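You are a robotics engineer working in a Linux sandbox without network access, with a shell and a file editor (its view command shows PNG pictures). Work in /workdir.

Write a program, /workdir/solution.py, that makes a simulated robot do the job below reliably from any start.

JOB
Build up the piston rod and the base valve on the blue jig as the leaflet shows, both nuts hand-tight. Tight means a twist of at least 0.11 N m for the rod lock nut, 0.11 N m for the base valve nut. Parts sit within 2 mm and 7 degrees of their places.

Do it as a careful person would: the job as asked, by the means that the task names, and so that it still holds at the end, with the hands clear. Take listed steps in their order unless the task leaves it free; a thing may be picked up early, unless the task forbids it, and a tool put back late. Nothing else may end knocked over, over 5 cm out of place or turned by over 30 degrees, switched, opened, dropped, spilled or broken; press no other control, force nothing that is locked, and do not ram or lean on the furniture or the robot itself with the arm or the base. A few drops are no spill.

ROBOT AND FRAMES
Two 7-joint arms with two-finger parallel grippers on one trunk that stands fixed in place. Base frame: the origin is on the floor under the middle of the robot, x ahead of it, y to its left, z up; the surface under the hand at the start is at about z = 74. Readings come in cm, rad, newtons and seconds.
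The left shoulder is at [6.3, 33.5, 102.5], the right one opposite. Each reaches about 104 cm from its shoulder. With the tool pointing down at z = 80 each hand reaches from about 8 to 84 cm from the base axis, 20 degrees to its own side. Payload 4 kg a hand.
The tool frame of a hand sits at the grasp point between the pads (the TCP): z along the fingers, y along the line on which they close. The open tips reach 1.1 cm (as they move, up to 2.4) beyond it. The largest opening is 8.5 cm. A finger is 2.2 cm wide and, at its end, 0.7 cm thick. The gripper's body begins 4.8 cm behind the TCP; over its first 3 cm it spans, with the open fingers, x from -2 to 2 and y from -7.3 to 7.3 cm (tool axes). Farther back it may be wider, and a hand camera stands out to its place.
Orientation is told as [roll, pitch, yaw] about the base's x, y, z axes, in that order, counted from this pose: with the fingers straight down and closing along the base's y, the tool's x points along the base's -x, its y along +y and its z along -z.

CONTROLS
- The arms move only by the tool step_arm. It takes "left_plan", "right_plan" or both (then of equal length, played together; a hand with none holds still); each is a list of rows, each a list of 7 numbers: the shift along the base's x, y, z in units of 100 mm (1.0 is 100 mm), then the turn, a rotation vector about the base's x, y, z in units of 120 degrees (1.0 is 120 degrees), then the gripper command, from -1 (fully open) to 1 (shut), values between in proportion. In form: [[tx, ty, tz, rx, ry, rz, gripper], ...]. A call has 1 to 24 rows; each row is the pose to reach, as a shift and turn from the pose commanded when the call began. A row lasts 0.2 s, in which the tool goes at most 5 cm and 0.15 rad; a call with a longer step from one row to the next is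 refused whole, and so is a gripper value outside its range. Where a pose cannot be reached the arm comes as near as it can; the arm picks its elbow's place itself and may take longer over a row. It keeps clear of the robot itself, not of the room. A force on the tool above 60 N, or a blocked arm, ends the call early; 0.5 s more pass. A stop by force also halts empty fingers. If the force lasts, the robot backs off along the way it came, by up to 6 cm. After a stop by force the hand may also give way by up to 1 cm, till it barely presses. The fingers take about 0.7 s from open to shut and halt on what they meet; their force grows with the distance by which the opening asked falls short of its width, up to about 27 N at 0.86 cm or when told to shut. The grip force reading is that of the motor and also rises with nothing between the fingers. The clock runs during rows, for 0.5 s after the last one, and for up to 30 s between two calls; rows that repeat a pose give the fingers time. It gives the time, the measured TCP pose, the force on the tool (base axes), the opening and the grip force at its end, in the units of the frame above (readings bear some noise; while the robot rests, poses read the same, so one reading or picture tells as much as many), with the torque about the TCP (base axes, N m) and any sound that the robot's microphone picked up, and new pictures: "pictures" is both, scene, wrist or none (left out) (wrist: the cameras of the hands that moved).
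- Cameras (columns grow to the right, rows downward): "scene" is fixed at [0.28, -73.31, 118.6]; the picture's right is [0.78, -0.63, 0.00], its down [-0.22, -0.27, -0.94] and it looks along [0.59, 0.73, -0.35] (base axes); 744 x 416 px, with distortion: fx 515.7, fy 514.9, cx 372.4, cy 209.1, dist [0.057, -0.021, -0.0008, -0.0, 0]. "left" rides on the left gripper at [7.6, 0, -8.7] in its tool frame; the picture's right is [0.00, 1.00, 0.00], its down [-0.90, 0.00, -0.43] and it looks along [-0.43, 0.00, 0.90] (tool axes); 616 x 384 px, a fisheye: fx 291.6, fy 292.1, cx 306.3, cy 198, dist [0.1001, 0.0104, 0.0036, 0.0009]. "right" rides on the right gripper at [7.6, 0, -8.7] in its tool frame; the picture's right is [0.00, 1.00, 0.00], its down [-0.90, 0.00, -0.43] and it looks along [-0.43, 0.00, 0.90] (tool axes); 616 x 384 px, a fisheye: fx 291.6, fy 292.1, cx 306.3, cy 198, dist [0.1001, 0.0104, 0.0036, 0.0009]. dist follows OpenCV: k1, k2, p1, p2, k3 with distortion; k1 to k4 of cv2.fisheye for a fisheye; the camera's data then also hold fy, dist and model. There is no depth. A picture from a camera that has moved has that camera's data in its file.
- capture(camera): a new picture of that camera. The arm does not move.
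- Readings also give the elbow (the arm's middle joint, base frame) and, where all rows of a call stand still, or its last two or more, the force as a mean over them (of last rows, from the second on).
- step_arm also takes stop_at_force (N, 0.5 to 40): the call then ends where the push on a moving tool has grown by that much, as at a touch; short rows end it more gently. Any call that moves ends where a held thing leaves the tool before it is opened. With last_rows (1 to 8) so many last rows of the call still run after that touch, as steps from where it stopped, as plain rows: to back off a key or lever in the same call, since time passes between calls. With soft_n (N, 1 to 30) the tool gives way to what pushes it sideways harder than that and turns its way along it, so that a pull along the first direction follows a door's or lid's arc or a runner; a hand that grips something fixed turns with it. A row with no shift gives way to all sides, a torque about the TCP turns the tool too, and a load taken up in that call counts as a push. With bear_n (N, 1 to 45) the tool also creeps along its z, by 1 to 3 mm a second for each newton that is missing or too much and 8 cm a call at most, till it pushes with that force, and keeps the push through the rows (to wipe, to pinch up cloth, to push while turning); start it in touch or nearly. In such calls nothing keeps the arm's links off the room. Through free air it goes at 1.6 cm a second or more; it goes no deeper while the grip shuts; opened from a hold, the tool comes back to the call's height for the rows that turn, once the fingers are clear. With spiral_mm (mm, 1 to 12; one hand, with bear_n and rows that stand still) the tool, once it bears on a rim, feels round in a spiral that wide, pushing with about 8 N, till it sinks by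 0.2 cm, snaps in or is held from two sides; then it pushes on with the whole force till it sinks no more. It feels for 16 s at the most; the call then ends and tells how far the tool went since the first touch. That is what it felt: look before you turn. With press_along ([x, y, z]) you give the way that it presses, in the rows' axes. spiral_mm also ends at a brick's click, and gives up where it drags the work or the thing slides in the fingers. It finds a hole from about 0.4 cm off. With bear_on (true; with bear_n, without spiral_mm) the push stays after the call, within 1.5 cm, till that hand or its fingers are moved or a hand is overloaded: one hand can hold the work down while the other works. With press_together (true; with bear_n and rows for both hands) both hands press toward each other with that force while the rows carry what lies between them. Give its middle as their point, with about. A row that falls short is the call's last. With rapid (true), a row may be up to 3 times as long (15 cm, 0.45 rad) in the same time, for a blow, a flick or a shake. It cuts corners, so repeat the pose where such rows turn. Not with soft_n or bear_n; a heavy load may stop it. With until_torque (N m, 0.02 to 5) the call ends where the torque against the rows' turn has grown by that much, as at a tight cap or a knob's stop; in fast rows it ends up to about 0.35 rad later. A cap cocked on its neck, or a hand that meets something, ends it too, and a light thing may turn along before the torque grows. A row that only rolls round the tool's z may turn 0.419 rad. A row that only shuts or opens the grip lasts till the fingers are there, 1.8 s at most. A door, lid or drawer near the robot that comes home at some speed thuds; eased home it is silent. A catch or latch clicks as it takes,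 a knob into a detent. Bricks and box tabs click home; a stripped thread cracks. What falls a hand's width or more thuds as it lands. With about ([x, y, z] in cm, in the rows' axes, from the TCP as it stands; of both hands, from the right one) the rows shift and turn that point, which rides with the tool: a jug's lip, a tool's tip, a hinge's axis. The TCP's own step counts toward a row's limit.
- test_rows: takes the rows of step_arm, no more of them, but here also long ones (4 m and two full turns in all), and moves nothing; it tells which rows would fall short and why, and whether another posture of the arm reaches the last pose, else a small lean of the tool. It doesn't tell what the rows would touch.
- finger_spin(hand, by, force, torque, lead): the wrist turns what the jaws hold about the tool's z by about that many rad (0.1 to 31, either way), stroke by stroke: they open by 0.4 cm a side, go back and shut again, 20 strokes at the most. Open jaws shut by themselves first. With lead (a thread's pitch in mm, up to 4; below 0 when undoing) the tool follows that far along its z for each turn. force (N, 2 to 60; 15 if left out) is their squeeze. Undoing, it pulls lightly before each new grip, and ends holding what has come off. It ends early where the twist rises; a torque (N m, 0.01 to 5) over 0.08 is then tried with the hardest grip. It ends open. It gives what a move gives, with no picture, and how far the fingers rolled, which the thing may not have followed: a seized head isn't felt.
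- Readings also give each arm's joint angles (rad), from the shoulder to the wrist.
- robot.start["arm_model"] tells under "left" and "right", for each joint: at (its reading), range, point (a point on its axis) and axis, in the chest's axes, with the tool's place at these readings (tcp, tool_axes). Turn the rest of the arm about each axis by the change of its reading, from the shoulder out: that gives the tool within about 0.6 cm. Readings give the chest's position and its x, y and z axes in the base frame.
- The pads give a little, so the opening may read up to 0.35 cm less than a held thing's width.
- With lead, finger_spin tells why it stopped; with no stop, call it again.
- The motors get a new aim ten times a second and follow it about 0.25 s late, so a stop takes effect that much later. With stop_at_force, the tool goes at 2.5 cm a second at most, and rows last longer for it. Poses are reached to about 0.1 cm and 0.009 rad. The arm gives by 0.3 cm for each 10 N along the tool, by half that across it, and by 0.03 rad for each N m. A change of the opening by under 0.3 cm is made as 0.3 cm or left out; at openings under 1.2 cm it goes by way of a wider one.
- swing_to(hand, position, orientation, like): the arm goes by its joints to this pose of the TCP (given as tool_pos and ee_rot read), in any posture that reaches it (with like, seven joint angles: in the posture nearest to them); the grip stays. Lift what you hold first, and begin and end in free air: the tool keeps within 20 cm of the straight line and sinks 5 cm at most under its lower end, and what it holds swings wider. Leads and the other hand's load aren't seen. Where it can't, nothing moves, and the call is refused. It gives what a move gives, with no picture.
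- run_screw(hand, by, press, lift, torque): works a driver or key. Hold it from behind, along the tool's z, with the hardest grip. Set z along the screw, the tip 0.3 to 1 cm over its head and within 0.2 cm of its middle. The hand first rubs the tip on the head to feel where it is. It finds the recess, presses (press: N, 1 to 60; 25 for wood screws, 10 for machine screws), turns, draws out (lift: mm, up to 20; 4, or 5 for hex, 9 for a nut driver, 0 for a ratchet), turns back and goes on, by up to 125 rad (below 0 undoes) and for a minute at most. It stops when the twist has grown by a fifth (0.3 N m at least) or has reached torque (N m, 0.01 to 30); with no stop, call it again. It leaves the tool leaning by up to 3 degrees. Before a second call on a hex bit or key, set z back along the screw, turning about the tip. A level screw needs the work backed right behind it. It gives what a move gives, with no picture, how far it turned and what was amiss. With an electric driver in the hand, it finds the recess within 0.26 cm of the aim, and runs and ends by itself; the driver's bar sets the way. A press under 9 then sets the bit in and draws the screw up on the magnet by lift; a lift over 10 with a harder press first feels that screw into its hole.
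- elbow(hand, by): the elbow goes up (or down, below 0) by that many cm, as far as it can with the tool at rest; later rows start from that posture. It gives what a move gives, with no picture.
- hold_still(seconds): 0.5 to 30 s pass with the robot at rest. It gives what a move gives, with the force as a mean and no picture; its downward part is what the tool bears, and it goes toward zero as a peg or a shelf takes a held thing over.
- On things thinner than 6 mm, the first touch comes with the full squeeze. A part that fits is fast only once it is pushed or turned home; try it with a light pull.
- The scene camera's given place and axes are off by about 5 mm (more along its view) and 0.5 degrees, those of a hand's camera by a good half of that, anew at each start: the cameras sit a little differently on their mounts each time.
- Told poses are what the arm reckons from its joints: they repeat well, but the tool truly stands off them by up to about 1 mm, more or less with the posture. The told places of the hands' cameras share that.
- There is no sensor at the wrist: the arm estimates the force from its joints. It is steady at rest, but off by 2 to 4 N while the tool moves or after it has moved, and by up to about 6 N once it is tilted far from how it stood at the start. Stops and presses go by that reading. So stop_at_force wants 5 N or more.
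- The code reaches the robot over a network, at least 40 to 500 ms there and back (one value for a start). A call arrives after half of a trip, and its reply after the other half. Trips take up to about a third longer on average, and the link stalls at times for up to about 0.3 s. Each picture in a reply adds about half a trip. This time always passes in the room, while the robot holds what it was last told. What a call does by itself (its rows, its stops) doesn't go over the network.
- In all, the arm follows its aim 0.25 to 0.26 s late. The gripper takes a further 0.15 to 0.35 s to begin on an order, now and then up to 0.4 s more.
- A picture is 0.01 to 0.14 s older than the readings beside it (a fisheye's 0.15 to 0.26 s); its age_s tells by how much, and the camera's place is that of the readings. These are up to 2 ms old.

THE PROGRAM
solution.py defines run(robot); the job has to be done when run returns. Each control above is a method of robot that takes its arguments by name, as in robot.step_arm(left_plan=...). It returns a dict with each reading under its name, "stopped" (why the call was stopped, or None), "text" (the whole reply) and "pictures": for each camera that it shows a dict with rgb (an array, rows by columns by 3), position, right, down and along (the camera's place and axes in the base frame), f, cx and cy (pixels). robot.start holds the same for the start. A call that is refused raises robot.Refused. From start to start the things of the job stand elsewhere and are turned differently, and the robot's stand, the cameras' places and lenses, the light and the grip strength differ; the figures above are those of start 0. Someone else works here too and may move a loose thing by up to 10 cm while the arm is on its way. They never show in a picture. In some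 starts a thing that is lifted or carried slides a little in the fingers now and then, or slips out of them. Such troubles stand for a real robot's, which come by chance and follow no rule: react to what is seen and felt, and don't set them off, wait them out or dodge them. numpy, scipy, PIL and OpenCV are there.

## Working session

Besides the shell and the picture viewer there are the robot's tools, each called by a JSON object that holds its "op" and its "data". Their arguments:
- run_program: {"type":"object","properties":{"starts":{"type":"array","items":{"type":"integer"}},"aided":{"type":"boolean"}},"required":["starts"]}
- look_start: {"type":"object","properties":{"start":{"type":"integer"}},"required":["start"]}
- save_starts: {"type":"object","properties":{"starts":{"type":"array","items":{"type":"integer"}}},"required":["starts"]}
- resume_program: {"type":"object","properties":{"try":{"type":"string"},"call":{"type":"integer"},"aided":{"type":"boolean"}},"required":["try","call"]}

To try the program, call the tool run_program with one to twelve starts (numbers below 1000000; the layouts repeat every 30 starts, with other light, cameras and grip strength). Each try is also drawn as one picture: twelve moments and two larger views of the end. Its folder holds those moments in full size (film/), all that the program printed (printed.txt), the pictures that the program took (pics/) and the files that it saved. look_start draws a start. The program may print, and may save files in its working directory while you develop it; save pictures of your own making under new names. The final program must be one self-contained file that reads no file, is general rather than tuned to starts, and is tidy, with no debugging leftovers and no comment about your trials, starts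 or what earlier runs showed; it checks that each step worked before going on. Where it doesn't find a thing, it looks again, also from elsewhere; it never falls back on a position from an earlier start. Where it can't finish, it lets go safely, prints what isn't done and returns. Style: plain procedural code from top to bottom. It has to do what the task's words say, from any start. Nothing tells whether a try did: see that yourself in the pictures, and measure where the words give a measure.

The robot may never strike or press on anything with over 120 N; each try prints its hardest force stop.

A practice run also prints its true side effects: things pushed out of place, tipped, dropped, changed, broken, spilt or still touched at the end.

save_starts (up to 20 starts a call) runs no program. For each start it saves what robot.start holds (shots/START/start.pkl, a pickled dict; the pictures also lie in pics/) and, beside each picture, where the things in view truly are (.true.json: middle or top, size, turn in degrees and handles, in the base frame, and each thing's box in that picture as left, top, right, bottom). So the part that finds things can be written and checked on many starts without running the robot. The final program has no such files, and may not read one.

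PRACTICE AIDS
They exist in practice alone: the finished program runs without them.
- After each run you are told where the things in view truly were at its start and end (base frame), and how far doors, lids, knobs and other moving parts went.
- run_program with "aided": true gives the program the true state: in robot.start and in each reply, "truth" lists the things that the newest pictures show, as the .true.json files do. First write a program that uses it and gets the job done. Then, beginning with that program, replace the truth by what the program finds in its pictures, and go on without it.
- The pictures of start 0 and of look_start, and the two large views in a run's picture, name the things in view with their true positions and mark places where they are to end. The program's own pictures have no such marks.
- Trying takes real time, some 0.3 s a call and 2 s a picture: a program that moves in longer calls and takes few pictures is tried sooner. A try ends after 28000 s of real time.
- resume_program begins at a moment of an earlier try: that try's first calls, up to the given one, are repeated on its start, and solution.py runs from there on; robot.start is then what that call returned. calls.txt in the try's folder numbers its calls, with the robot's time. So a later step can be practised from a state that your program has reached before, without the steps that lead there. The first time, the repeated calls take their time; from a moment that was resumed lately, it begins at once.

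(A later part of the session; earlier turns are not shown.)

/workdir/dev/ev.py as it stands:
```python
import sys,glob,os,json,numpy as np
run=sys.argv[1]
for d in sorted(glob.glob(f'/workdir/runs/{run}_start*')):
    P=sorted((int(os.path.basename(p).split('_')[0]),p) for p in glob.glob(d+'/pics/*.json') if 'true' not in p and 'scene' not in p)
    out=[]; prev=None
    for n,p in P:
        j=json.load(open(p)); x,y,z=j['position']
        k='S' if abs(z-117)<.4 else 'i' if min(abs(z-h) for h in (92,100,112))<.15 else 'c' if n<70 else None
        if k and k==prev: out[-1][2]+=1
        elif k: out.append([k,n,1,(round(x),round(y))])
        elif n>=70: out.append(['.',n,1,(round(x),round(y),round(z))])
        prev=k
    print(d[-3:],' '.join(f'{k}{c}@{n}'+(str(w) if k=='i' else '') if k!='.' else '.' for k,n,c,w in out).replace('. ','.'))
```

{"op": "run_program", "data": {"starts": [501,502,503,504,505,506,507,509,510,511,522,527]}}

```text
start 501: the program ran to its end; ended at 2058 s after 1022 calls; force stops 0; side effects: none; picture: runs/059_start501/film.png
truly, at the start (base frame, cm): foam buffer middle [64.0, 10.0, 75.3], turned -91.0 degrees; striker cap middle [51.7, 27.8, 74.5], turned 25.0 degrees; rod seal middle [48.9, 9.7, 74.4], turned -99.0 degrees; guide bush middle [68.6, -13.4, 75.0], turned 0.0 degrees; rebound bumper middle [74.5, -2.5, 74.5], turned 60.0 degrees; top-out spring middle [79.0, 14.2, 75.3], turned -8.0 degrees; spring collar middle [53.1, 1.1, 74.4], turned 136.0 degrees; stop plate middle [66.7, -42.1, 76.1], turned -90.0 degrees; small valve disc middle [66.7, -30.9, 76.0], turned -90.0 degrees; large valve disc middle [72.3, -30.9, 76.0], turned -90.0 degrees; banded piston middle [46.3, -14.5, 74.7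], turned -11.0 degrees; large valve disc middle [72.3, -36.5, 76.0], turned -90.0 degrees; small valve disc middle [66.7, -36.5, 76.0], turned -90.0 degrees; spacer sleeve middle [55.7, -35.8, 74.5], turned -24.0 degrees; valve body middle [50.9, -5.2, 74.5], turned -153.0 degrees; large valve disc middle [72.3, -42.1, 76.0], turned -90.0 degrees
truly, at the end (base frame, cm): foam buffer middle [60.0, -7.5, 79.5], turned -103.0 degrees; striker cap middle [60.0, -7.5, 81.3], turned 7.0 degrees; rod seal middle [60.0, -7.5, 82.2], turned -113.0 degrees; guide bush middle [60.0, -7.4, 83.7], turned -47.0 degrees; rebound bumper middle [60.0, -7.5, 85.2], turned 46.0 degrees; top-out spring middle [60.1, -7.4, 86.9], turned -46.0 degrees; spring collar middle [60.0, -7.5, 88.6], turned 129.0 degrees; stop plate middle [60.0, -7.5, 89.9], turned -60.0 degrees; large valve disc middle [60.0, -17.5, 79.6], turned -91.0 degrees; banded piston middle [60.0, -7.4, 91.4], turned 3.0 degrees; large valve disc middle [60.0, -7.5, 90.6], turned -48.0 degrees; valve body middle [60.0, -17.5, 78.9], turned -118.0 degrees; large valve disc middle [60.0, -7.5, 92.3], turned -45.0 degrees; cone spring middle [60.0, -17.4, 80.3], turned 65.0 degrees; valve bolt middle [60.0, -17.5, 79.7], turned 26.0 degrees; base valve nut middle [60.0, -17.5, 81.4], turned -71.0 degrees
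All parts are fitted and both nuts are tight.

start 502: the program ran to its end; ended at 1713 s after 804 calls; force stops 0; side effects: none; picture: runs/059_start502/film.png
truly, at the start (base frame, cm): foam buffer middle [56.2, -0.3, 75.3], turned 28.0 degrees; striker cap middle [91.9, 28.7, 74.5], turned -83.0 degrees; rod seal middle [49.6, 3.3, 74.4], turned 107.0 degrees; guide bush middle [69.6, 37.5, 75.0], turned 149.0 degrees; rebound bumper middle [44.1, 28.6, 74.5], turned 57.0 degrees; top-out spring middle [83.7, 18.4, 75.3], turned 9.0 degrees; spring collar middle [79.5, 9.8, 74.4], turned 75.0 degrees; stop plate middle [71.1, -30.2, 76.1], turned -59.0 degrees; small valve disc middle [65.4, -20.6, 76.0], turned -59.0 degrees; large valve disc middle [70.2, -17.7, 76.0], turned -59.0 degrees; banded piston middle [50.0, -6.8, 74.7], turned 35.0 degrees; large valve disc middle [73.1, -22.5, 76.0], turned -59.0 degrees; small valve disc middle [68.3, -25.4, 76.0], turned -59.0 degrees; spacer sleeve middle [52.2, -20.5, 74.5], turned 63.0 degrees; valve body middle [73.9, -38.7, 74.5], turned 71.0 degrees; large valve disc middle [76.0, -27.3, 76.0], turned -59.0 degrees
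truly, at the end (base frame, cm): foam buffer middle [65.0, 2.5, 79.5], turned 28.0 degrees; striker cap middle [65.0, 2.6, 81.3], turned -113.0 degrees; rod seal middle [65.0, 2.5, 82.2], turned 80.0 degrees; guide bush middle [64.9, 2.5, 83.7], turned 123.0 degrees; rebound bumper middle [65.0, 2.6, 85.2], turned 26.0 degrees; top-out spring middle [65.0, 2.5, 86.9], turned -14.0 degrees; spring collar middle [65.0, 2.5, 88.6], turned 66.0 degrees; stop plate middle [65.0, 2.5, 89.9], turned -16.0 degrees; banded piston middle [65.0, 2.5, 91.4], turned 45.0 degrees; large valve disc middle [65.0, 2.6, 92.3], turned -26.0 degrees; small valve disc middle [65.0, 2.6, 92.6], turned -44.0 degrees; spacer sleeve middle [65.0, 2.5, 93.2], turned 88.0 degrees; valve body middle [65.0, -7.5, 78.9], turned 87.0 degrees; large valve disc middle [65.1, -7.5, 79.6], turned -92.0 degrees; cone spring middle [65.0, -7.5, 80.3], turned -54.0 degrees; valve bolt middle [65.0, -7.5, 79.7], turned 145.0 degrees
All parts are fitted and both nuts are tight.

start 503: the program ran to its end; ended at 1584 s after 828 calls; force stops 0; side effects: none; picture: runs/059_start503/film.png
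truly, at the start (base frame, cm): foam buffer middle [51.9, 10.3, 75.3], turned 149.0 degrees; striker cap middle [78.5, 25.3, 74.5], turned 70.0 degrees; rod seal middle [54.4, 42.0, 74.4], turned 117.0 degrees; guide bush middle [52.8, 28.5, 75.0], turned -175.0 degrees; rebound bumper middle [72.6, -3.0, 74.5], turned -121.0 degrees; top-out spring middle [67.7, -1.1, 75.3], turned 90.0 degrees; spring collar middle [71.1, 12.3, 74.4], turned -18.0 degrees; stop plate middle [66.2, -33.4, 76.1], turned -92.0 degrees; small valve disc middle [66.6, -22.2, 76.0], turned -92.0 degrees; large valve disc middle [72.2, -22.4, 76.0], turned -92.0 degrees; banded piston middle [75.6, 3.5, 74.7], turned 79.0 degrees; large valve disc middle [72.0, -28.0, 76.0], turned -92.0 degrees; small valve disc middle [66.4, -27.8, 76.0], turned -92.0 degrees; spacer sleeve middle [44.9, -9.1, 74.5], turned -137.0 degrees; valve body middle [62.5, -41.9, 74.5], turned 178.0 degrees; large valve disc middle [71.8, -33.6, 76.0], turned -92.0 degrees
truly, at the end (base frame, cm): foam buffer middle [60.0, 2.5, 79.5], turned -178.0 degrees; striker cap middle [60.0, 2.5, 81.3], turned 44.0 degrees; rod seal middle [60.0, 2.5, 82.2], turned 116.0 degrees; guide bush middle [60.0, 2.5, 83.7], turned 126.0 degrees; rebound bumper middle [60.0, 2.5, 85.2], turned -103.0 degrees; top-out spring middle [60.0, 2.4, 86.9], turned 61.0 degrees; spring collar middle [60.0, 2.5, 88.6], turned -27.0 degrees; stop plate middle [60.0, 2.5, 89.9], turned -75.0 degrees; small valve disc middle [60.0, 2.5, 92.6], turned -78.0 degrees; large valve disc middle [60.0, 2.5, 92.3], turned -79.0 degrees; banded piston middle [60.0, 2.5, 91.4], turned 76.0 degrees; large valve disc middle [60.0, -7.5, 79.6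], turned -79.0 degrees; spacer sleeve middle [60.0, 2.5, 93.2], turned -118.0 degrees; valve body middle [59.9, -7.5, 78.9], turned -156.0 degrees; cone spring middle [60.0, -7.5, 80.3], turned 156.0 degrees; valve bolt middle [60.0, -7.5, 79.7], turned 145.0 degrees
All parts are fitted and both nuts are tight.

start 504: the program ran to its end; ended at 1890 s after 873 calls; force stops 0; side effects: none; picture: runs/059_start504/film.png
truly, at the start (base frame, cm): foam buffer middle [50.0, 14.4, 75.3], turned -174.0 degrees; striker cap middle [86.9, 42.4, 74.5], turned -10.0 degrees; rod seal middle [85.8, 20.0, 74.4], turned 13.0 degrees; guide bush middle [65.7, 26.5, 75.0], turned -26.0 degrees; rebound bumper middle [70.4, 36.0, 74.5], turned 137.0 degrees; top-out spring middle [78.2, 28.9, 75.3], turned 83.0 degrees; spring collar middle [55.9, 39.6, 74.4], turned 94.0 degrees; stop plate middle [68.3, -21.7, 76.1], turned -95.0 degrees; small valve disc middle [69.3, -10.5, 76.0], turned -95.0 degrees; large valve disc middle [74.9, -11.0, 76.0], turned -95.0 degrees; banded piston middle [77.9, 4.9, 74.7], turned 110.0 degrees; large valve disc middle [74.4, -16.6, 76.0], turned -95.0 degrees; small valve disc middle [68.8, -16.1, 76.0], turned -95.0 degrees; spacer sleeve middle [58.9, -32.6, 74.5], turned 84.0 degrees; valve body middle [54.1, 2.2, 74.5], turned -35.0 degrees; large valve disc middle [73.9, -22.2, 76.0], turned -95.0 degrees
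truly, at the end (base frame, cm): foam buffer middle [65.0, 12.5, 79.5], turned 175.0 degrees; striker cap middle [65.0, 12.5, 81.3], turned -36.0 degrees; rod seal middle [64.9, 12.5, 82.2], turned 30.0 degrees; guide bush middle [65.0, 12.5, 83.7], turned -35.0 degrees; rebound bumper middle [65.0, 12.5, 85.2], turned 116.0 degrees; top-out spring middle [65.1, 12.6, 86.9], turned 61.0 degrees; spring collar middle [65.0, 12.5, 88.6], turned 54.0 degrees; large valve disc middle [65.0, 2.5, 79.6], turned -74.0 degrees; valve body middle [65.0, 2.5, 78.9], turned -50.0 degrees; cone spring middle [65.0, 2.5, 80.3], turned -2.0 degrees; valve bolt middle [65.0, 2.5, 79.7], turned 147.0 degrees; base valve nut middle [65.0, 2.5, 81.4], turned -43.0 degrees
All parts are fitted and both nuts are tight.

start 505: the program ran to its end; ended at 1734 s after 892 calls; force stops 0; side effects: none; picture: runs/059_start505/film.png
truly, at the start (base frame, cm): foam buffer middle [59.4, 31.5, 75.3], turned 109.0 degrees; striker cap middle [72.1, 26.7, 74.5], turned -105.0 degrees; rod seal middle [37.0, 12.6, 74.4], turned 60.0 degrees; guide bush middle [50.8, 35.8, 75.0], turned 146.0 degrees; rebound bumper middle [43.0, 16.8, 74.5], turned -93.0 degrees; top-out spring middle [63.1, 39.9, 75.3], turned -94.0 degrees; spring collar middle [73.3, 41.2, 74.4], turned 32.0 degrees; stop plate middle [61.6, -33.4, 76.1], turned -91.0 degrees; small valve disc middle [61.7, -22.2, 76.0], turned -91.0 degrees; large valve disc middle [67.3, -22.3, 76.0], turned -91.0 degrees; banded piston middle [56.8, -12.1, 74.7], turned 25.0 degrees; large valve disc middle [67.2, -27.9, 76.0], turned -91.0 degrees; small valve disc middle [61.6, -27.8, 76.0], turned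 -91.0 degrees; spacer sleeve middle [50.5, 6.2, 74.5], turned -15.0 degrees; valve body middle [49.5, -12.2, 74.5], turned 91.0 degrees; large valve disc middle [67.2, -33.5, 76.0], turned -91.0 degrees
truly, at the end (base frame, cm): foam buffer middle [60.0, 7.5, 79.5], turned 102.0 degrees; striker cap middle [60.0, 7.5, 81.3], turned -126.0 degrees; rod seal middle [60.0, 7.5, 82.2], turned 58.0 degrees; guide bush middle [60.0, 7.5, 83.7], turned 125.0 degrees; rebound bumper middle [60.0, 7.5, 85.2], turned -100.0 degrees; top-out spring middle [59.9, 7.5, 86.9], turned -135.0 degrees; spring collar middle [60.0, 7.5, 88.6], turned -18.0 degrees; stop plate middle [60.0, 7.5, 89.9], turned -60.0 degrees; large valve disc middle [60.1, -2.5, 79.6], turned -67.0 degrees; banded piston middle [60.0, 7.5, 91.4], turned 25.0 degrees; large valve disc middle [60.0, 7.4, 92.3], turned -66.0 degrees; small valve disc middle [60.0, 7.4, 92.6], turned -38.0 degrees; spacer sleeve middle [60.0, 7.4, 93.2], turned -13.0 degrees; valve body middle [60.0, -2.5, 78.9], turned 127.0 degrees; cone spring middle [60.1, -2.5, 80.3], turned 180.0 degrees; valve bolt middle [60.0, -2.5, 79.7], turned -155.0 degrees
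All parts are fitted and both nuts are tight.

start 506: the program ran to its end; ended at 1886 s after 880 calls; force stops 0; side effects: none; picture: runs/059_start506/film.png
truly, at the start (base frame, cm): foam buffer middle [61.9, 33.5, 75.3], turned 79.0 degrees; striker cap middle [69.8, -1.6, 74.5], turned -97.0 degrees; rod seal middle [66.3, 10.6, 74.4], turned -34.0 degrees; guide bush middle [83.7, 10.7, 75.0], turned -36.0 degrees; rebound bumper middle [47.1, -11.6, 74.5], turned 129.0 degrees; top-out spring middle [73.5, 29.5, 75.3], turned -129.0 degrees; spring collar middle [39.3, 9.2, 74.4], turned 17.0 degrees; stop plate middle [60.6, -38.7, 76.1], turned -120.0 degrees; small valve disc middle [66.2, -29.0, 76.0], turned -120.0 degrees; large valve disc middle [71.0, -31.8, 76.0], turned -120.0 degrees; banded piston middle [73.6, -14.7, 74.7], turned -168.0 degrees; large valve disc middle [68.2, -36.6, 76.0], turned -120.0 degrees; small valve disc middle [63.4, -33.8, 76.0], turned -120.0 degrees; spacer sleeve middle [38.8, -22.7, 74.5], turned -112.0 degrees; valve body middle [50.6, -46.6, 74.5], turned 68.0 degrees; large valve disc middle [65.5, -41.5, 76.0], turned -120.0 degrees
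truly, at the end (base frame, cm): foam buffer middle [60.0, -2.5, 79.5], turned 13.0 degrees; striker cap middle [60.0, -2.5, 81.3], turned -44.0 degrees; rod seal middle [60.0, -2.5, 82.2], turned -45.0 degrees; guide bush middle [60.0, -2.5, 83.7], turned -45.0 degrees; rebound bumper middle [60.0, -2.5, 85.2], turned 165.0 degrees; top-out spring middle [60.0, -2.4, 86.9], turned -162.0 degrees; spring collar middle [60.0, -2.5, 88.6], turned 15.0 degrees; stop plate middle [60.0, -2.5, 89.9], turned -74.0 degrees; large valve disc middle [60.0, -12.5, 79.6], turned -140.0 degrees; valve body middle [60.0, -12.5, 78.9], turned 41.0 degrees; cone spring middle [60.0, -12.4, 80.3], turned -110.0 degrees; valve bolt middle [60.0, -12.5, 79.7], turned -155.0 degrees; base valve nut middle [60.0, -12.5, 81.4], turned 127.0 degrees
All parts are fitted and both nuts are tight.

start 507: the program ran to its end; ended at 1640 s after 809 calls; force stops 0; side effects: none; picture: runs/059_start507/film.png
truly, at the start (base frame, cm): foam buffer middle [56.0, 27.8, 75.3], turned -159.0 degrees; striker cap middle [55.6, -10.6, 74.5], turned 94.0 degrees; rod seal middle [52.7, -19.8, 74.4], turned -148.0 degrees; guide bush middle [53.2, 4.3, 75.0], turned -52.0 degrees; rebound bumper middle [76.1, -1.0, 74.5], turned -11.0 degrees; top-out spring middle [79.2, -11.7, 75.3], turned 74.0 degrees; spring collar middle [66.2, 8.3, 74.4], turned -96.0 degrees; stop plate middle [71.6, -37.9, 76.1], turned -79.0 degrees; small valve disc middle [69.3, -26.9, 76.0], turned -79.0 degrees; large valve disc middle [74.8, -25.8, 76.0], turned -79.0 degrees; banded piston middle [42.1, -21.7, 74.7], turned -108.0 degrees; large valve disc middle [75.9, -31.3,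 76.0], turned -79.0 degrees; small valve disc middle [70.4, -32.4, 76.0], turned -79.0 degrees; spacer sleeve middle [53.7, -42.6, 74.5], turned 136.0 degrees; valve body middle [73.2, -49.5, 74.5], turned -77.0 degrees; large valve disc middle [77.0, -36.8, 76.0], turned -79.0 degrees
truly, at the end (base frame, cm): foam buffer middle [65.0, -7.5, 79.5], turned 178.0 degrees; striker cap middle [64.9, -7.5, 81.3], turned 88.0 degrees; rod seal middle [65.0, -7.5, 82.2], turned -110.0 degrees; guide bush middle [65.0, -7.5, 83.7], turned -73.0 degrees; rebound bumper middle [65.0, -7.5, 85.2], turned -7.0 degrees; top-out spring middle [65.0, -7.6, 86.9], turned 86.0 degrees; spring collar middle [65.0, -7.5, 88.6], turned -102.0 degrees; stop plate middle [65.0, -7.5, 89.9], turned -60.0 degrees; large valve disc middle [65.0, -7.5, 90.5], turned -58.0 degrees; banded piston middle [65.0, -7.5, 91.4], turned -78.0 degrees; large valve disc middle [65.0, -17.5, 79.6], turned -78.0 degrees; small valve disc middle [65.0, -7.6, 92.5], turned -70.0 degrees; spacer sleeve middle [65.0, -7.5, 93.2], turned -155.0 degrees; valve body middle [64.9, -17.5, 78.9], turned -59.0 degrees; large valve disc middle [65.0, -7.5, 92.3], turned -89.0 degrees; cone spring middle [65.0, -17.4, 80.3], turned -123.0 degrees
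All parts are fitted and both nuts are tight.

start 509: the program ran to its end; ended at 1968 s after 811 calls; force stops 0; side effects: none; picture: runs/059_start509/film.png
truly, at the start (base frame, cm): foam buffer middle [45.3, 25.9, 75.3], turned 18.0 degrees; striker cap middle [45.8, -3.4, 74.5], turned -92.0 degrees; rod seal middle [56.6, 14.4, 74.4], turned -166.0 degrees; guide bush middle [71.0, -5.7, 75.0], turned 66.0 degrees; rebound bumper middle [49.4, 13.0, 74.5], turned -172.0 degrees; top-out spring middle [39.8, -3.6, 75.3], turned -25.0 degrees; spring collar middle [64.9, 30.2, 74.4], turned -106.0 degrees; stop plate middle [66.4, -33.0, 76.1], turned -68.0 degrees; small valve disc middle [62.2, -22.6, 76.0], turned -68.0 degrees; large valve disc middle [67.4, -20.5, 76.0], turned -68.0 degrees; banded piston middle [48.9, -40.2, 74.7], turned -2.0 degrees; large valve disc middle [69.5, -25.7, 76.0], turned -68.0 degrees; small valve disc middle [64.3, -27.8, 76.0], turned -68.0 degrees; spacer sleeve middle [45.9, -9.5, 74.5], turned -89.0 degrees; valve body middle [49.3, -17.4, 74.5], turned 45.0 degrees; large valve disc middle [71.6, -30.9, 76.0], turned -68.0 degrees
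truly, at the end (base frame, cm): foam buffer middle [60.0, -2.5, 79.5], turned -18.0 degrees; striker cap middle [60.0, -2.5, 81.3], turned -105.0 degrees; rod seal middle [60.0, -2.5, 82.2], turned 160.0 degrees; guide bush middle [60.0, -2.5, 83.7], turned 24.0 degrees; rebound bumper middle [60.0, -2.5, 85.2], turned 166.0 degrees; top-out spring middle [59.9, -2.4, 86.9], turned -45.0 degrees; spring collar middle [60.0, -2.5, 88.6], turned -138.0 degrees; stop plate middle [60.0, -2.4, 89.9], turned -59.0 degrees; banded piston middle [60.0, -2.5, 91.4], turned 28.0 degrees; large valve disc middle [60.0, -2.5, 92.3], turned -47.0 degrees; small valve disc middle [60.0, -2.5, 92.6], turned -63.0 degrees; spacer sleeve middle [60.0, -2.5, 93.2], turned -49.0 degrees; valve body middle [60.0, -12.5, 78.9], turned -20.0 degrees; large valve disc middle [60.0, -12.5, 79.6], turned -91.0 degrees; cone spring middle [60.0, -12.6, 80.3], turned 123.0 degrees; valve bolt middle [60.0, -12.5, 79.7], turned -34.0 degrees
All parts are fitted and both nuts are tight.

start 510: the program ran to its end; ended at 2096 s after 1059 calls; force stops 0; side effects: none; picture: runs/059_start510/film.png
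truly, at the start (base frame, cm): foam buffer middle [70.5, 10.7, 75.3], turned 53.0 degrees; striker cap middle [56.3, 27.4, 74.5], turned 1.0 degrees; rod seal middle [47.4, 29.1, 74.4], turned 149.0 degrees; guide bush middle [49.7, 15.7, 75.0], turned -166.0 degrees; rebound bumper middle [48.7, 0.0, 74.5], turned 120.0 degrees; top-out spring middle [73.3, -8.9, 75.3], turned -150.0 degrees; spring collar middle [74.1, 19.4, 74.4], turned 91.0 degrees; stop plate middle [65.6, -28.8, 76.1], turned -86.0 degrees; small valve disc middle [64.9, -17.7, 76.0], turned -86.0 degrees; large valve disc middle [70.5, -17.3, 76.0], turned -86.0 degrees; banded piston middle [51.7, -25.6, 74.7], turned -132.0 degrees; large valve disc middle [70.8, -22.9, 76.0], turned -86.0 degrees; small valve disc middle [65.2, -23.3, 76.0], turned -86.0 degrees; spacer sleeve middle [55.2, -15.2, 74.5], turned 101.0 degrees; valve body middle [43.3, -32.6, 74.5], turned -36.0 degrees; large valve disc middle [71.2, -28.5, 76.0], turned -86.0 degrees
truly, at the end (base frame, cm): foam buffer middle [60.0, 7.5, 79.5], turned 90.0 degrees; striker cap middle [60.0, 7.5, 81.3], turned -59.0 degrees; rod seal middle [60.0, 7.5, 82.2], turned 120.0 degrees; guide bush middle [60.0, 7.4, 83.7], turned -178.0 degrees; rebound bumper middle [60.0, 7.5, 85.2], turned 101.0 degrees; top-out spring middle [60.0, 7.4, 86.9], turned -127.0 degrees; spring collar middle [60.0, 7.5, 88.6], turned 74.0 degrees; stop plate middle [60.0, 7.5, 89.9], turned -61.0 degrees; small valve disc middle [60.0, 7.4, 92.5], turned -55.0 degrees; large valve disc middle [60.0, -2.6, 79.6], turned -94.0 degrees; banded piston middle [60.0, 7.4, 91.4], turned -155.0 degrees; spacer sleeve middle [60.0, 7.4, 93.2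], turned 108.0 degrees; valve body middle [60.0, -2.5, 78.9], turned 17.0 degrees; large valve disc middle [60.0, 7.5, 92.3], turned -65.0 degrees; cone spring middle [60.0, -2.5, 80.3], turned -52.0 degrees; valve bolt middle [60.0, -2.5, 79.7], turned 86.0 degrees
All parts are fitted and both nuts are tight.

start 511: the program ran to its end; ended at 2078 s after 893 calls; force stops 0; side effects: none; picture: runs/059_start511/film.png
truly, at the start (base frame, cm): foam buffer middle [53.7, 16.3, 75.3], turned -178.0 degrees; striker cap middle [69.1, 5.4, 74.5], turned -122.0 degrees; rod seal middle [46.0, -0.7, 74.4], turned 19.0 degrees; guide bush middle [45.7, 23.2, 75.0], turned 108.0 degrees; rebound bumper middle [36.4, -4.3, 74.5], turned -50.0 degrees; top-out spring middle [84.2, 12.0, 75.3], turned 169.0 degrees; spring collar middle [76.3, 13.8, 74.4], turned -9.0 degrees; stop plate middle [66.8, -40.1, 76.1], turned -78.0 degrees; small valve disc middle [64.5, -29.1, 76.0], turned -78.0 degrees; large valve disc middle [70.0, -28.0, 76.0], turned -78.0 degrees; banded piston middle [40.1, -32.8, 74.7], turned -122.0 degrees; large valve disc middle [71.1, -33.4, 76.0], turned -78.0 degrees; small valve disc middle [65.6, -34.6, 76.0], turned -78.0 degrees; spacer sleeve middle [55.0, -18.9, 74.5], turned -78.0 degrees; valve body middle [49.6, -17.4, 74.5], turned 163.0 degrees; large valve disc middle [72.3, -38.9, 76.0], turned -78.0 degrees
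truly, at the end (base frame, cm): foam buffer middle [65.0, -7.5, 79.5], turned 136.0 degrees; striker cap middle [65.0, -7.4, 81.3], turned -128.0 degrees; rod seal middle [65.0, -7.5, 82.2], turned -1.0 degrees; guide bush middle [65.0, -7.5, 83.7], turned 80.0 degrees; rebound bumper middle [65.0, -7.5, 85.2], turned -72.0 degrees; top-out spring middle [65.0, -7.6, 86.9], turned 163.0 degrees; spring collar middle [65.0, -7.5, 88.6], turned -16.0 degrees; stop plate middle [65.0, -7.5, 89.9], turned -88.0 degrees; large valve disc middle [65.0, -7.4, 90.6], turned -54.0 degrees; banded piston middle [65.0, -7.5, 91.4], turned -94.0 degrees; large valve disc middle [65.0, -7.4, 92.3], turned -56.0 degrees; spacer sleeve middle [65.0, -7.4, 93.2], turned -38.0 degrees; valve body middle [65.0, -17.5, 78.9], turned 110.0 degrees; large valve disc middle [65.0, -17.5, 79.6], turned -82.0 degrees; cone spring middle [65.0, -17.5, 80.3], turned -143.0 degrees; valve bolt middle [65.0, -17.5, 79.7], turned 85.0 degrees
All parts are fitted and both nuts are tight.

start 522: the program ran to its end; ended at 1956 s after 1005 calls; force stops 0; side effects: none; picture: runs/059_start522/film.png
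truly, at the start (base frame, cm): foam buffer middle [48.4, 11.4, 75.3], turned -83.0 degrees; striker cap middle [40.3, 36.4, 74.5], turned -41.0 degrees; rod seal middle [86.5, 26.0, 74.4], turned 112.0 degrees; guide bush middle [59.4, 17.3, 75.0], turned 170.0 degrees; rebound bumper middle [88.9, 18.6, 74.5], turned 33.0 degrees; top-out spring middle [53.8, 3.6, 75.3], turned 147.0 degrees; spring collar middle [67.2, 26.0, 74.4], turned 19.0 degrees; stop plate middle [63.4, -23.3, 76.1], turned -111.0 degrees; small valve disc middle [67.4, -12.9, 76.0], turned -111.0 degrees; large valve disc middle [72.7, -14.9, 76.0], turned -111.0 degrees; banded piston middle [50.0, -5.9, 74.7], turned 140.0 degrees; large valve disc middle [70.6, -20.1, 76.0], turned -111.0 degrees; small valve disc middle [65.4, -18.1, 76.0], turned -111.0 degrees; spacer sleeve middle [46.9, 3.3, 74.5], turned 3.0 degrees; valve body middle [70.9, -4.3, 74.5], turned -62.0 degrees; large valve disc middle [68.6, -25.3, 76.0], turned -111.0 degrees
truly, at the end (base frame, cm): foam buffer middle [60.0, 7.5, 79.5], turned -95.0 degrees; striker cap middle [60.0, 7.5, 81.3], turned -59.0 degrees; rod seal middle [60.0, 7.5, 82.2], turned 76.0 degrees; guide bush middle [60.0, 7.5, 83.7], turned -166.0 degrees; rebound bumper middle [60.0, 7.5, 85.2], turned 14.0 degrees; top-out spring middle [60.1, 7.6, 86.9], turned -175.0 degrees; spring collar middle [60.0, 7.6, 88.6], turned 5.0 degrees; stop plate middle [60.0, 7.5, 89.9], turned -76.0 degrees; large valve disc middle [60.0, -2.5, 79.6], turned -50.0 degrees; banded piston middle [60.0, 7.6, 91.4], turned -29.0 degrees; large valve disc middle [60.0, 7.6, 92.3], turned -95.0 degrees; spacer sleeve middle [60.0, 7.6, 93.2], turned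 -6.0 degrees; valve body middle [60.0, -2.5, 78.9], turned -112.0 degrees; cone spring middle [60.0, -2.6, 80.3], turned 35.0 degrees; valve bolt middle [60.0, -2.5, 79.7], turned 145.0 degrees; rod lock nut middle [60.0, 7.5, 94.3], turned 108.0 degrees
All parts are fitted and both nuts are tight.

start 527: the program ran to its end; ended at 2023 s after 971 calls; force stops 0; side effects: none; picture: runs/059_start527/film.png
truly, at the start (base frame, cm): foam buffer middle [58.1, 20.1, 75.3], turned 65.0 degrees; striker cap middle [55.2, 33.6, 74.5], turned -74.0 degrees; rod seal middle [48.3, 23.1, 74.4], turned -119.0 degrees; guide bush middle [67.8, 16.1, 75.0], turned 12.0 degrees; rebound bumper middle [42.6, 21.2, 74.5], turned -61.0 degrees; top-out spring middle [74.9, 5.9, 75.3], turned 171.0 degrees; spring collar middle [69.0, 32.0, 74.4], turned 71.0 degrees; stop plate middle [67.0, -24.0, 76.1], turned -62.0 degrees; small valve disc middle [61.8, -14.1, 76.0], turned -62.0 degrees; large valve disc middle [66.7, -11.4, 76.0], turned -62.0 degrees; banded piston middle [46.4, 15.6, 74.7], turned 34.0 degrees; large valve disc middle [69.4, -16.4, 76.0], turned -62.0 degrees; small valve disc middle [64.4, -19.0, 76.0], turned -62.0 degrees; spacer sleeve middle [46.2, -24.1, 74.5], turned -33.0 degrees; valve body middle [42.1, -2.1, 74.5], turned -125.0 degrees; large valve disc middle [72.0, -21.3, 76.0], turned -62.0 degrees
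truly, at the end (base frame, cm): foam buffer middle [60.0, 7.5, 79.5], turned 58.0 degrees; striker cap middle [60.0, 7.6, 81.3], turned -87.0 degrees; rod seal middle [60.0, 7.5, 82.2], turned -127.0 degrees; guide bush middle [60.0, 7.5, 83.7], turned 14.0 degrees; rebound bumper middle [60.0, 7.5, 85.2], turned -68.0 degrees; top-out spring middle [60.0, 7.5, 86.9], turned -167.0 degrees; spring collar middle [60.0, 7.5, 88.6], turned 44.0 degrees; stop plate middle [60.0, 7.5, 89.9], turned -46.0 degrees; banded piston middle [59.9, 7.5, 91.4], turned 25.0 degrees; large valve disc middle [60.0, 7.5, 92.3], turned -35.0 degrees; spacer sleeve middle [60.0, 7.6, 93.2], turned -15.0 degrees; valve body middle [60.0, -2.5, 78.9], turned -102.0 degrees; large valve disc middle [60.0, -2.5, 79.6], turned -54.0 degrees; cone spring middle [60.1, -2.5, 80.3], turned 141.0 degrees; valve bolt middle [60.0, -2.5, 79.7], turned -155.0 degrees; rod lock nut middle [60.0, 7.5, 94.3], turned 121.0 degrees
All parts are fitted and both nuts are tight.
```

```bash
cd /workdir/dev; cmp ../solution.py bak10/solution_clean.py && echo same; cat fin.py; python fin.py 059; python ev.py 059
```

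```text
same
import sys,glob,os,re
from PIL import Image, ImageDraw
run=sys.argv[1]
ds=sorted(glob.glob(f'/workdir/runs/{run}_start*'))
W,H=440,300
M=Image.new('RGB',(W*4,H*((len(ds)+3)//4)))
for k,d in enumerate(ds):
    f=sorted(glob.glob(d+'/film/*.png'))[-1]; im=Image.open(f).convert('RGB'); w,h=im.size
    im=im.crop((int(.2*w),int(.28*h),int(.9*w),h)).resize((W,H),Image.LANCZOS)
    ImageDraw.Draw(im).text((4,4),d[-3:],fill='yellow'); M.paste(im,(k%4*W,k//4*H))
M.save('/tmp/fin_scene.png')
W,H=300,260
M=Image.new('RGB',(W*5,H*2*((len(ds)+4)//5)))
for k,d in enumerate(ds):
    P=sorted((int(os.path.basename(p).split('_')[0]),p) for p in glob.glob(d+'/pics/*.png'))
    ends=[P[i] for i in range(1,len(P)) if P[i][0]-P[i-1][0]>70]
    print(d[-3:],[e[0] for e in ends],P[-1][0],len(P))
    for j,(n,p) in enumerate(ends[-2:]):
        im=Image.open(p).convert('RGB').crop((206,60,406,233)).resize((W,H),Image.LANCZOS)
        ImageDraw.Draw(im).text((4,4),f'{d[-3:]} {n}',fill='yellow'); M.paste(im,(k%5*W,(k//5*2+j)*H))
M.save('/tmp/fin_nuts.png')
501 [784, 1090] 1090 142
502 [593, 868] 868 103
503 [578, 890] 890 120
504 [642, 939] 939 117
505 [672, 957] 957 132
506 [607, 945] 945 122
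507 [587, 873] 873 107
509 [594, 877] 877 108
510 [626, 1126] 1126 187
511 [657, 960] 960 122
522 [758, 1072] 1072 141
527 [649, 1038] 1038 143
501 c2@0 S12@6 c10@41 ............i9@185(69, -14) ........i1@278(55, -3) .................S12@491 ....................................i5@859(42, -14) .................
502 c2@0 S12@6 c10@41 ..................i1@227(60, -1) ...........................................................
503 c2@0 S12@6 c10@41 ................i1@212(55, 6) ...................................S12@582 .......................i1@726(66, -4) .......
504 c2@0 S12@6 c10@41 .................i1@229(59, 15) ....i10@271(56, 40) ............................................................
505 c2@0 S12@6 c10@41 ...................i1@222(56, 4) ....S12@264 i10@296(65, 27) .............................................................
506 c2@0 S12@6 c10@41 ...i5@94(62, 33) ................i1@249(55, -5) .......................................................i5@737(42, -14) ............
507 c2@0 S12@6 c8@41 ...................i1@219(60, -5) ................................................................
509 c2@0 S12@6 c9@43 ....................i1@234(55, -5) ...............................................................
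510 c2@0 S12@6 c10@41 ..................................S12@335 ...................................i5@702(60, -12) .....S12@747 i5@776(24, 0) .S12@806 i5@835(36, 0) ...............S12@929 i5@958(66, -36) ....
511 c2@0 S12@6 c9@41 ......i10@122(61, 5) ...............i1@273(60, -5) ..................................................................
522 c2@0 S12@6 c10@41 ...................i1@228(55, 10) ......i10@283(67, 26) ...............i10@463(42, 11) ..............................i4@820(67, -11) .....................
527 c2@0 S12@6 c10@41 ....i10@100(51, 16) .....................i1@293(55, 4) ....................................................i5@763(60, -10) ..i5@803(60, -10) ..................
```

View /tmp/fin_scene.png

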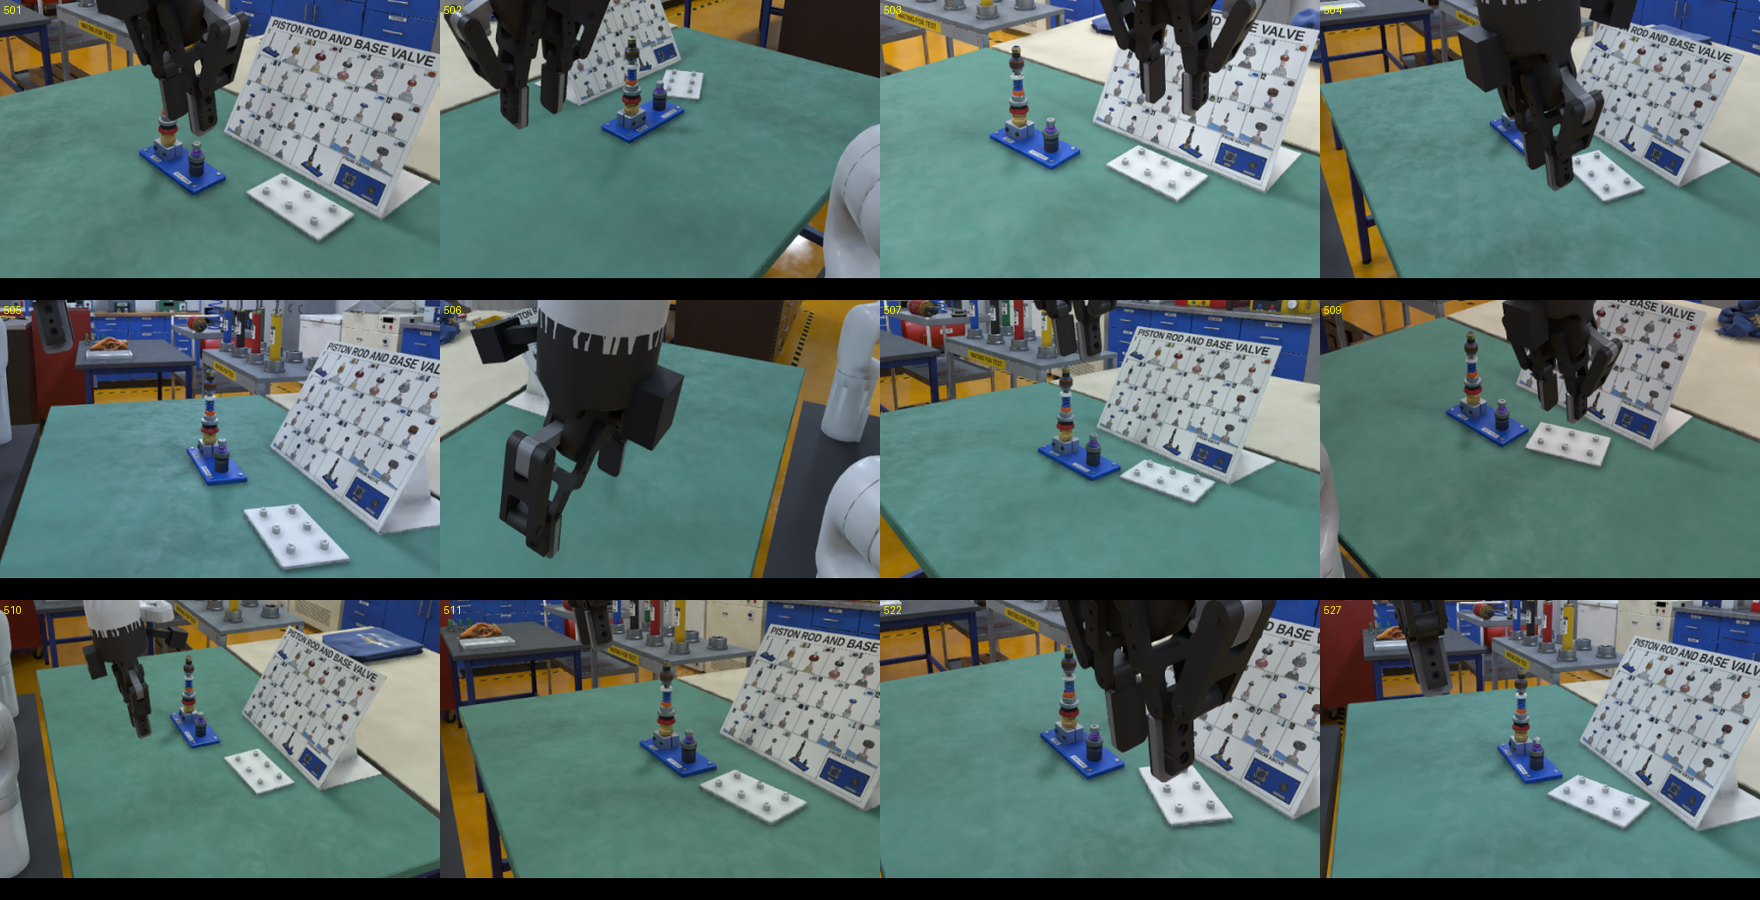

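View /tmp/fin_nuts.png

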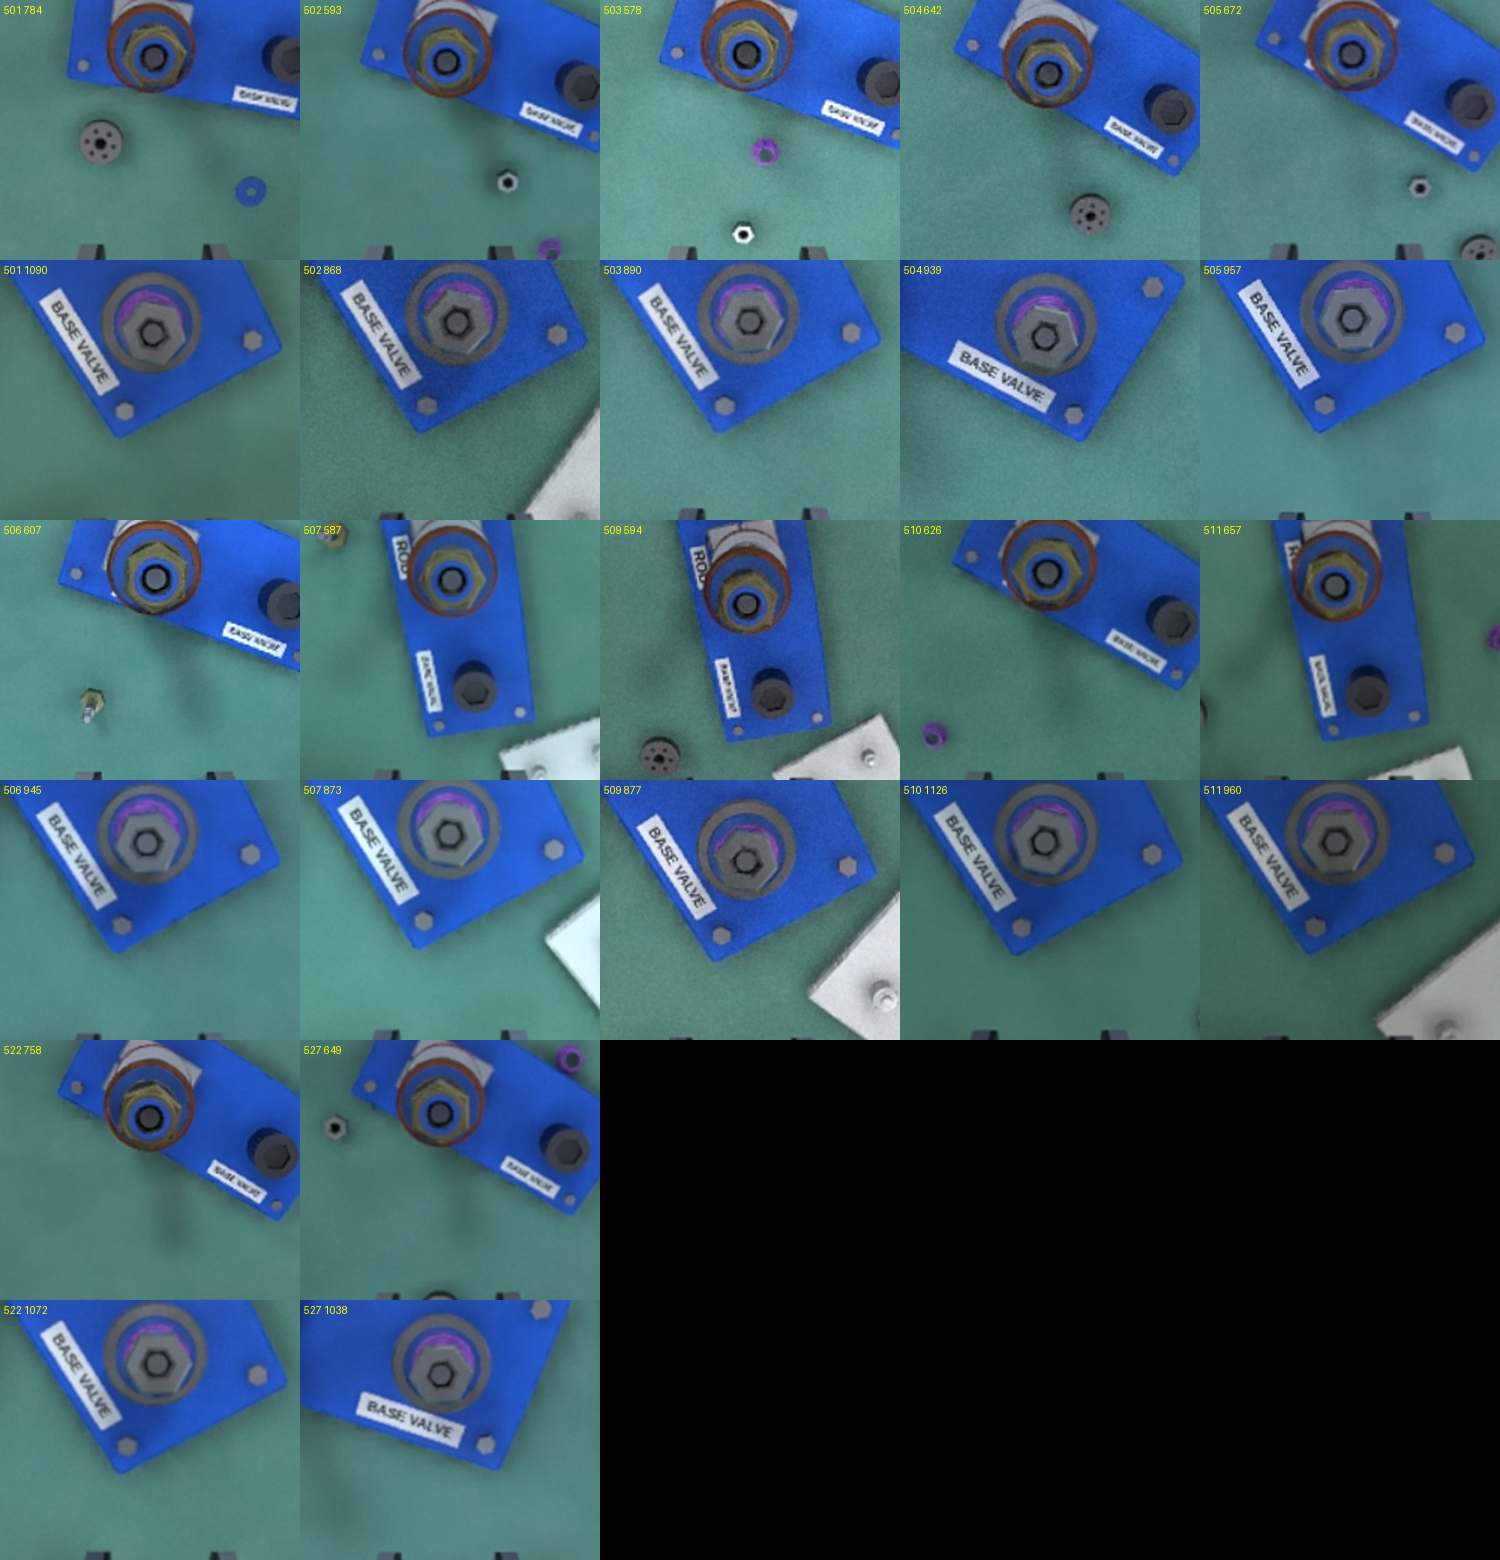

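```bash
cd /workdir/dev; cat ev2.py; cat mo3.py; python ev2.py 059; python -c "
from PIL import Image; print(Image.open('/tmp/ev.png').size)"; ls ../runs/059_start504 ../runs/059_start504/film; tail -5 ../runs/059_start504/calls.txt | cut -c1-250
```

```text
import sys,glob,os,json,numpy as np
from PIL import Image, ImageDraw
run=sys.argv[1]; rows=[]
for d in sorted(glob.glob(f'/workdir/runs/{run}_start*')):
    P=sorted((int(os.path.basename(p).split('_')[0]),p) for p in glob.glob(d+'/pics/*.json') if 'true' not in p and 'scene' not in p)
    K=[]
    for n,p in P:
        z=json.load(open(p))['position'][2]
        K.append('c' if n<70 else 'S' if abs(z-117)<.4 else 'i' if min(abs(z-h) for h in (92,100,112))<.15 else '.')
    s=''.join(K); import re
    for m in re.finditer(r'S{6,}i*|i{3,}',s):
        a,b=m.span(); first=next((k for k in range(a,b) if s[k]=='i'),min(b,len(P)-1))
        rows.append([(d[-3:],s[k],*P[k]) for k in (a-2,a-1,first)])
W,H=250,200; C=2
M=Image.new('RGB',((W*3+20)*C,H*((len(rows)+C-1)//C)))
for r,row in enumerate(rows):
    for c,(st,k,n,p) in enumerate(row):
        j=json.load(open(p)); im=Image.open(p[:-4]+'png').convert('RGB').crop((156,50,456,290)).resize((W,H),Image.LANCZOS)
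        ImageDraw.Draw(im).text((4,4),f'{st} {k} {n} {np.round(j["position"]).astype(int)}',fill='yellow'); M.paste(im,((r%C)*(W*3+20)+c*W,r//C*H))
M.save('/tmp/ev.png'); print(len(rows))
# mo3.py RUN_start lo hi [x0 y0 x1 y1] -> /tmp/mo.png of all wrist pictures in the range
import sys,glob,json,os,numpy as np
from PIL import Image, ImageDraw
P=[]
for a in sys.argv[1].split(','):
    d,lo,hi=a.split(':')
    P+=[(d,n,p) for n,p in sorted((int(os.path.basename(p).split('_')[0]),p) for p in glob.glob(f'/workdir/runs/{d}/pics/*.png') if 'scene' not in p) if int(lo)<=n<=int(hi)]
box=tuple(map(int,sys.argv[2:6])) if len(sys.argv)>2 else (236,170,376,330)
W=200; H=int(W*(box[3]-box[1])/(box[2]-box[0])); C=8
M=Image.new('RGB',(W*C,H*((len(P)+C-1)//C)))
for k,(d,n,p) in enumerate(P):
    im=Image.open(p).convert('RGB').crop(box).resize((W,H),Image.LANCZOS)
    ImageDraw.Draw(im).text((4,4),f'{d[-3:]} {n}',fill='yellow'); M.paste(im,(k%C*W,k//C*H))
M.save('/tmp/mo.png'); print(len(P))
20
(1540, 2000)
../runs/059_start504:
calls.txt
film
film.png
pics
printed.txt
solution.py

../runs/059_start504/film:
00_0s.png
01_52s.png
02_106s.png
03_173s.png
04_275s.png
05_421s.png
06_683s.png
07_846s.png
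08_1045s.png
09_1290s.png
10_1591s.png
11_1890s.png
869 1876.4 s step_arm
870 1880.4 s step_arm
871 1881.4 s step_arm
872 1883.7 s step_arm
873 1890.0 s swing_to
```

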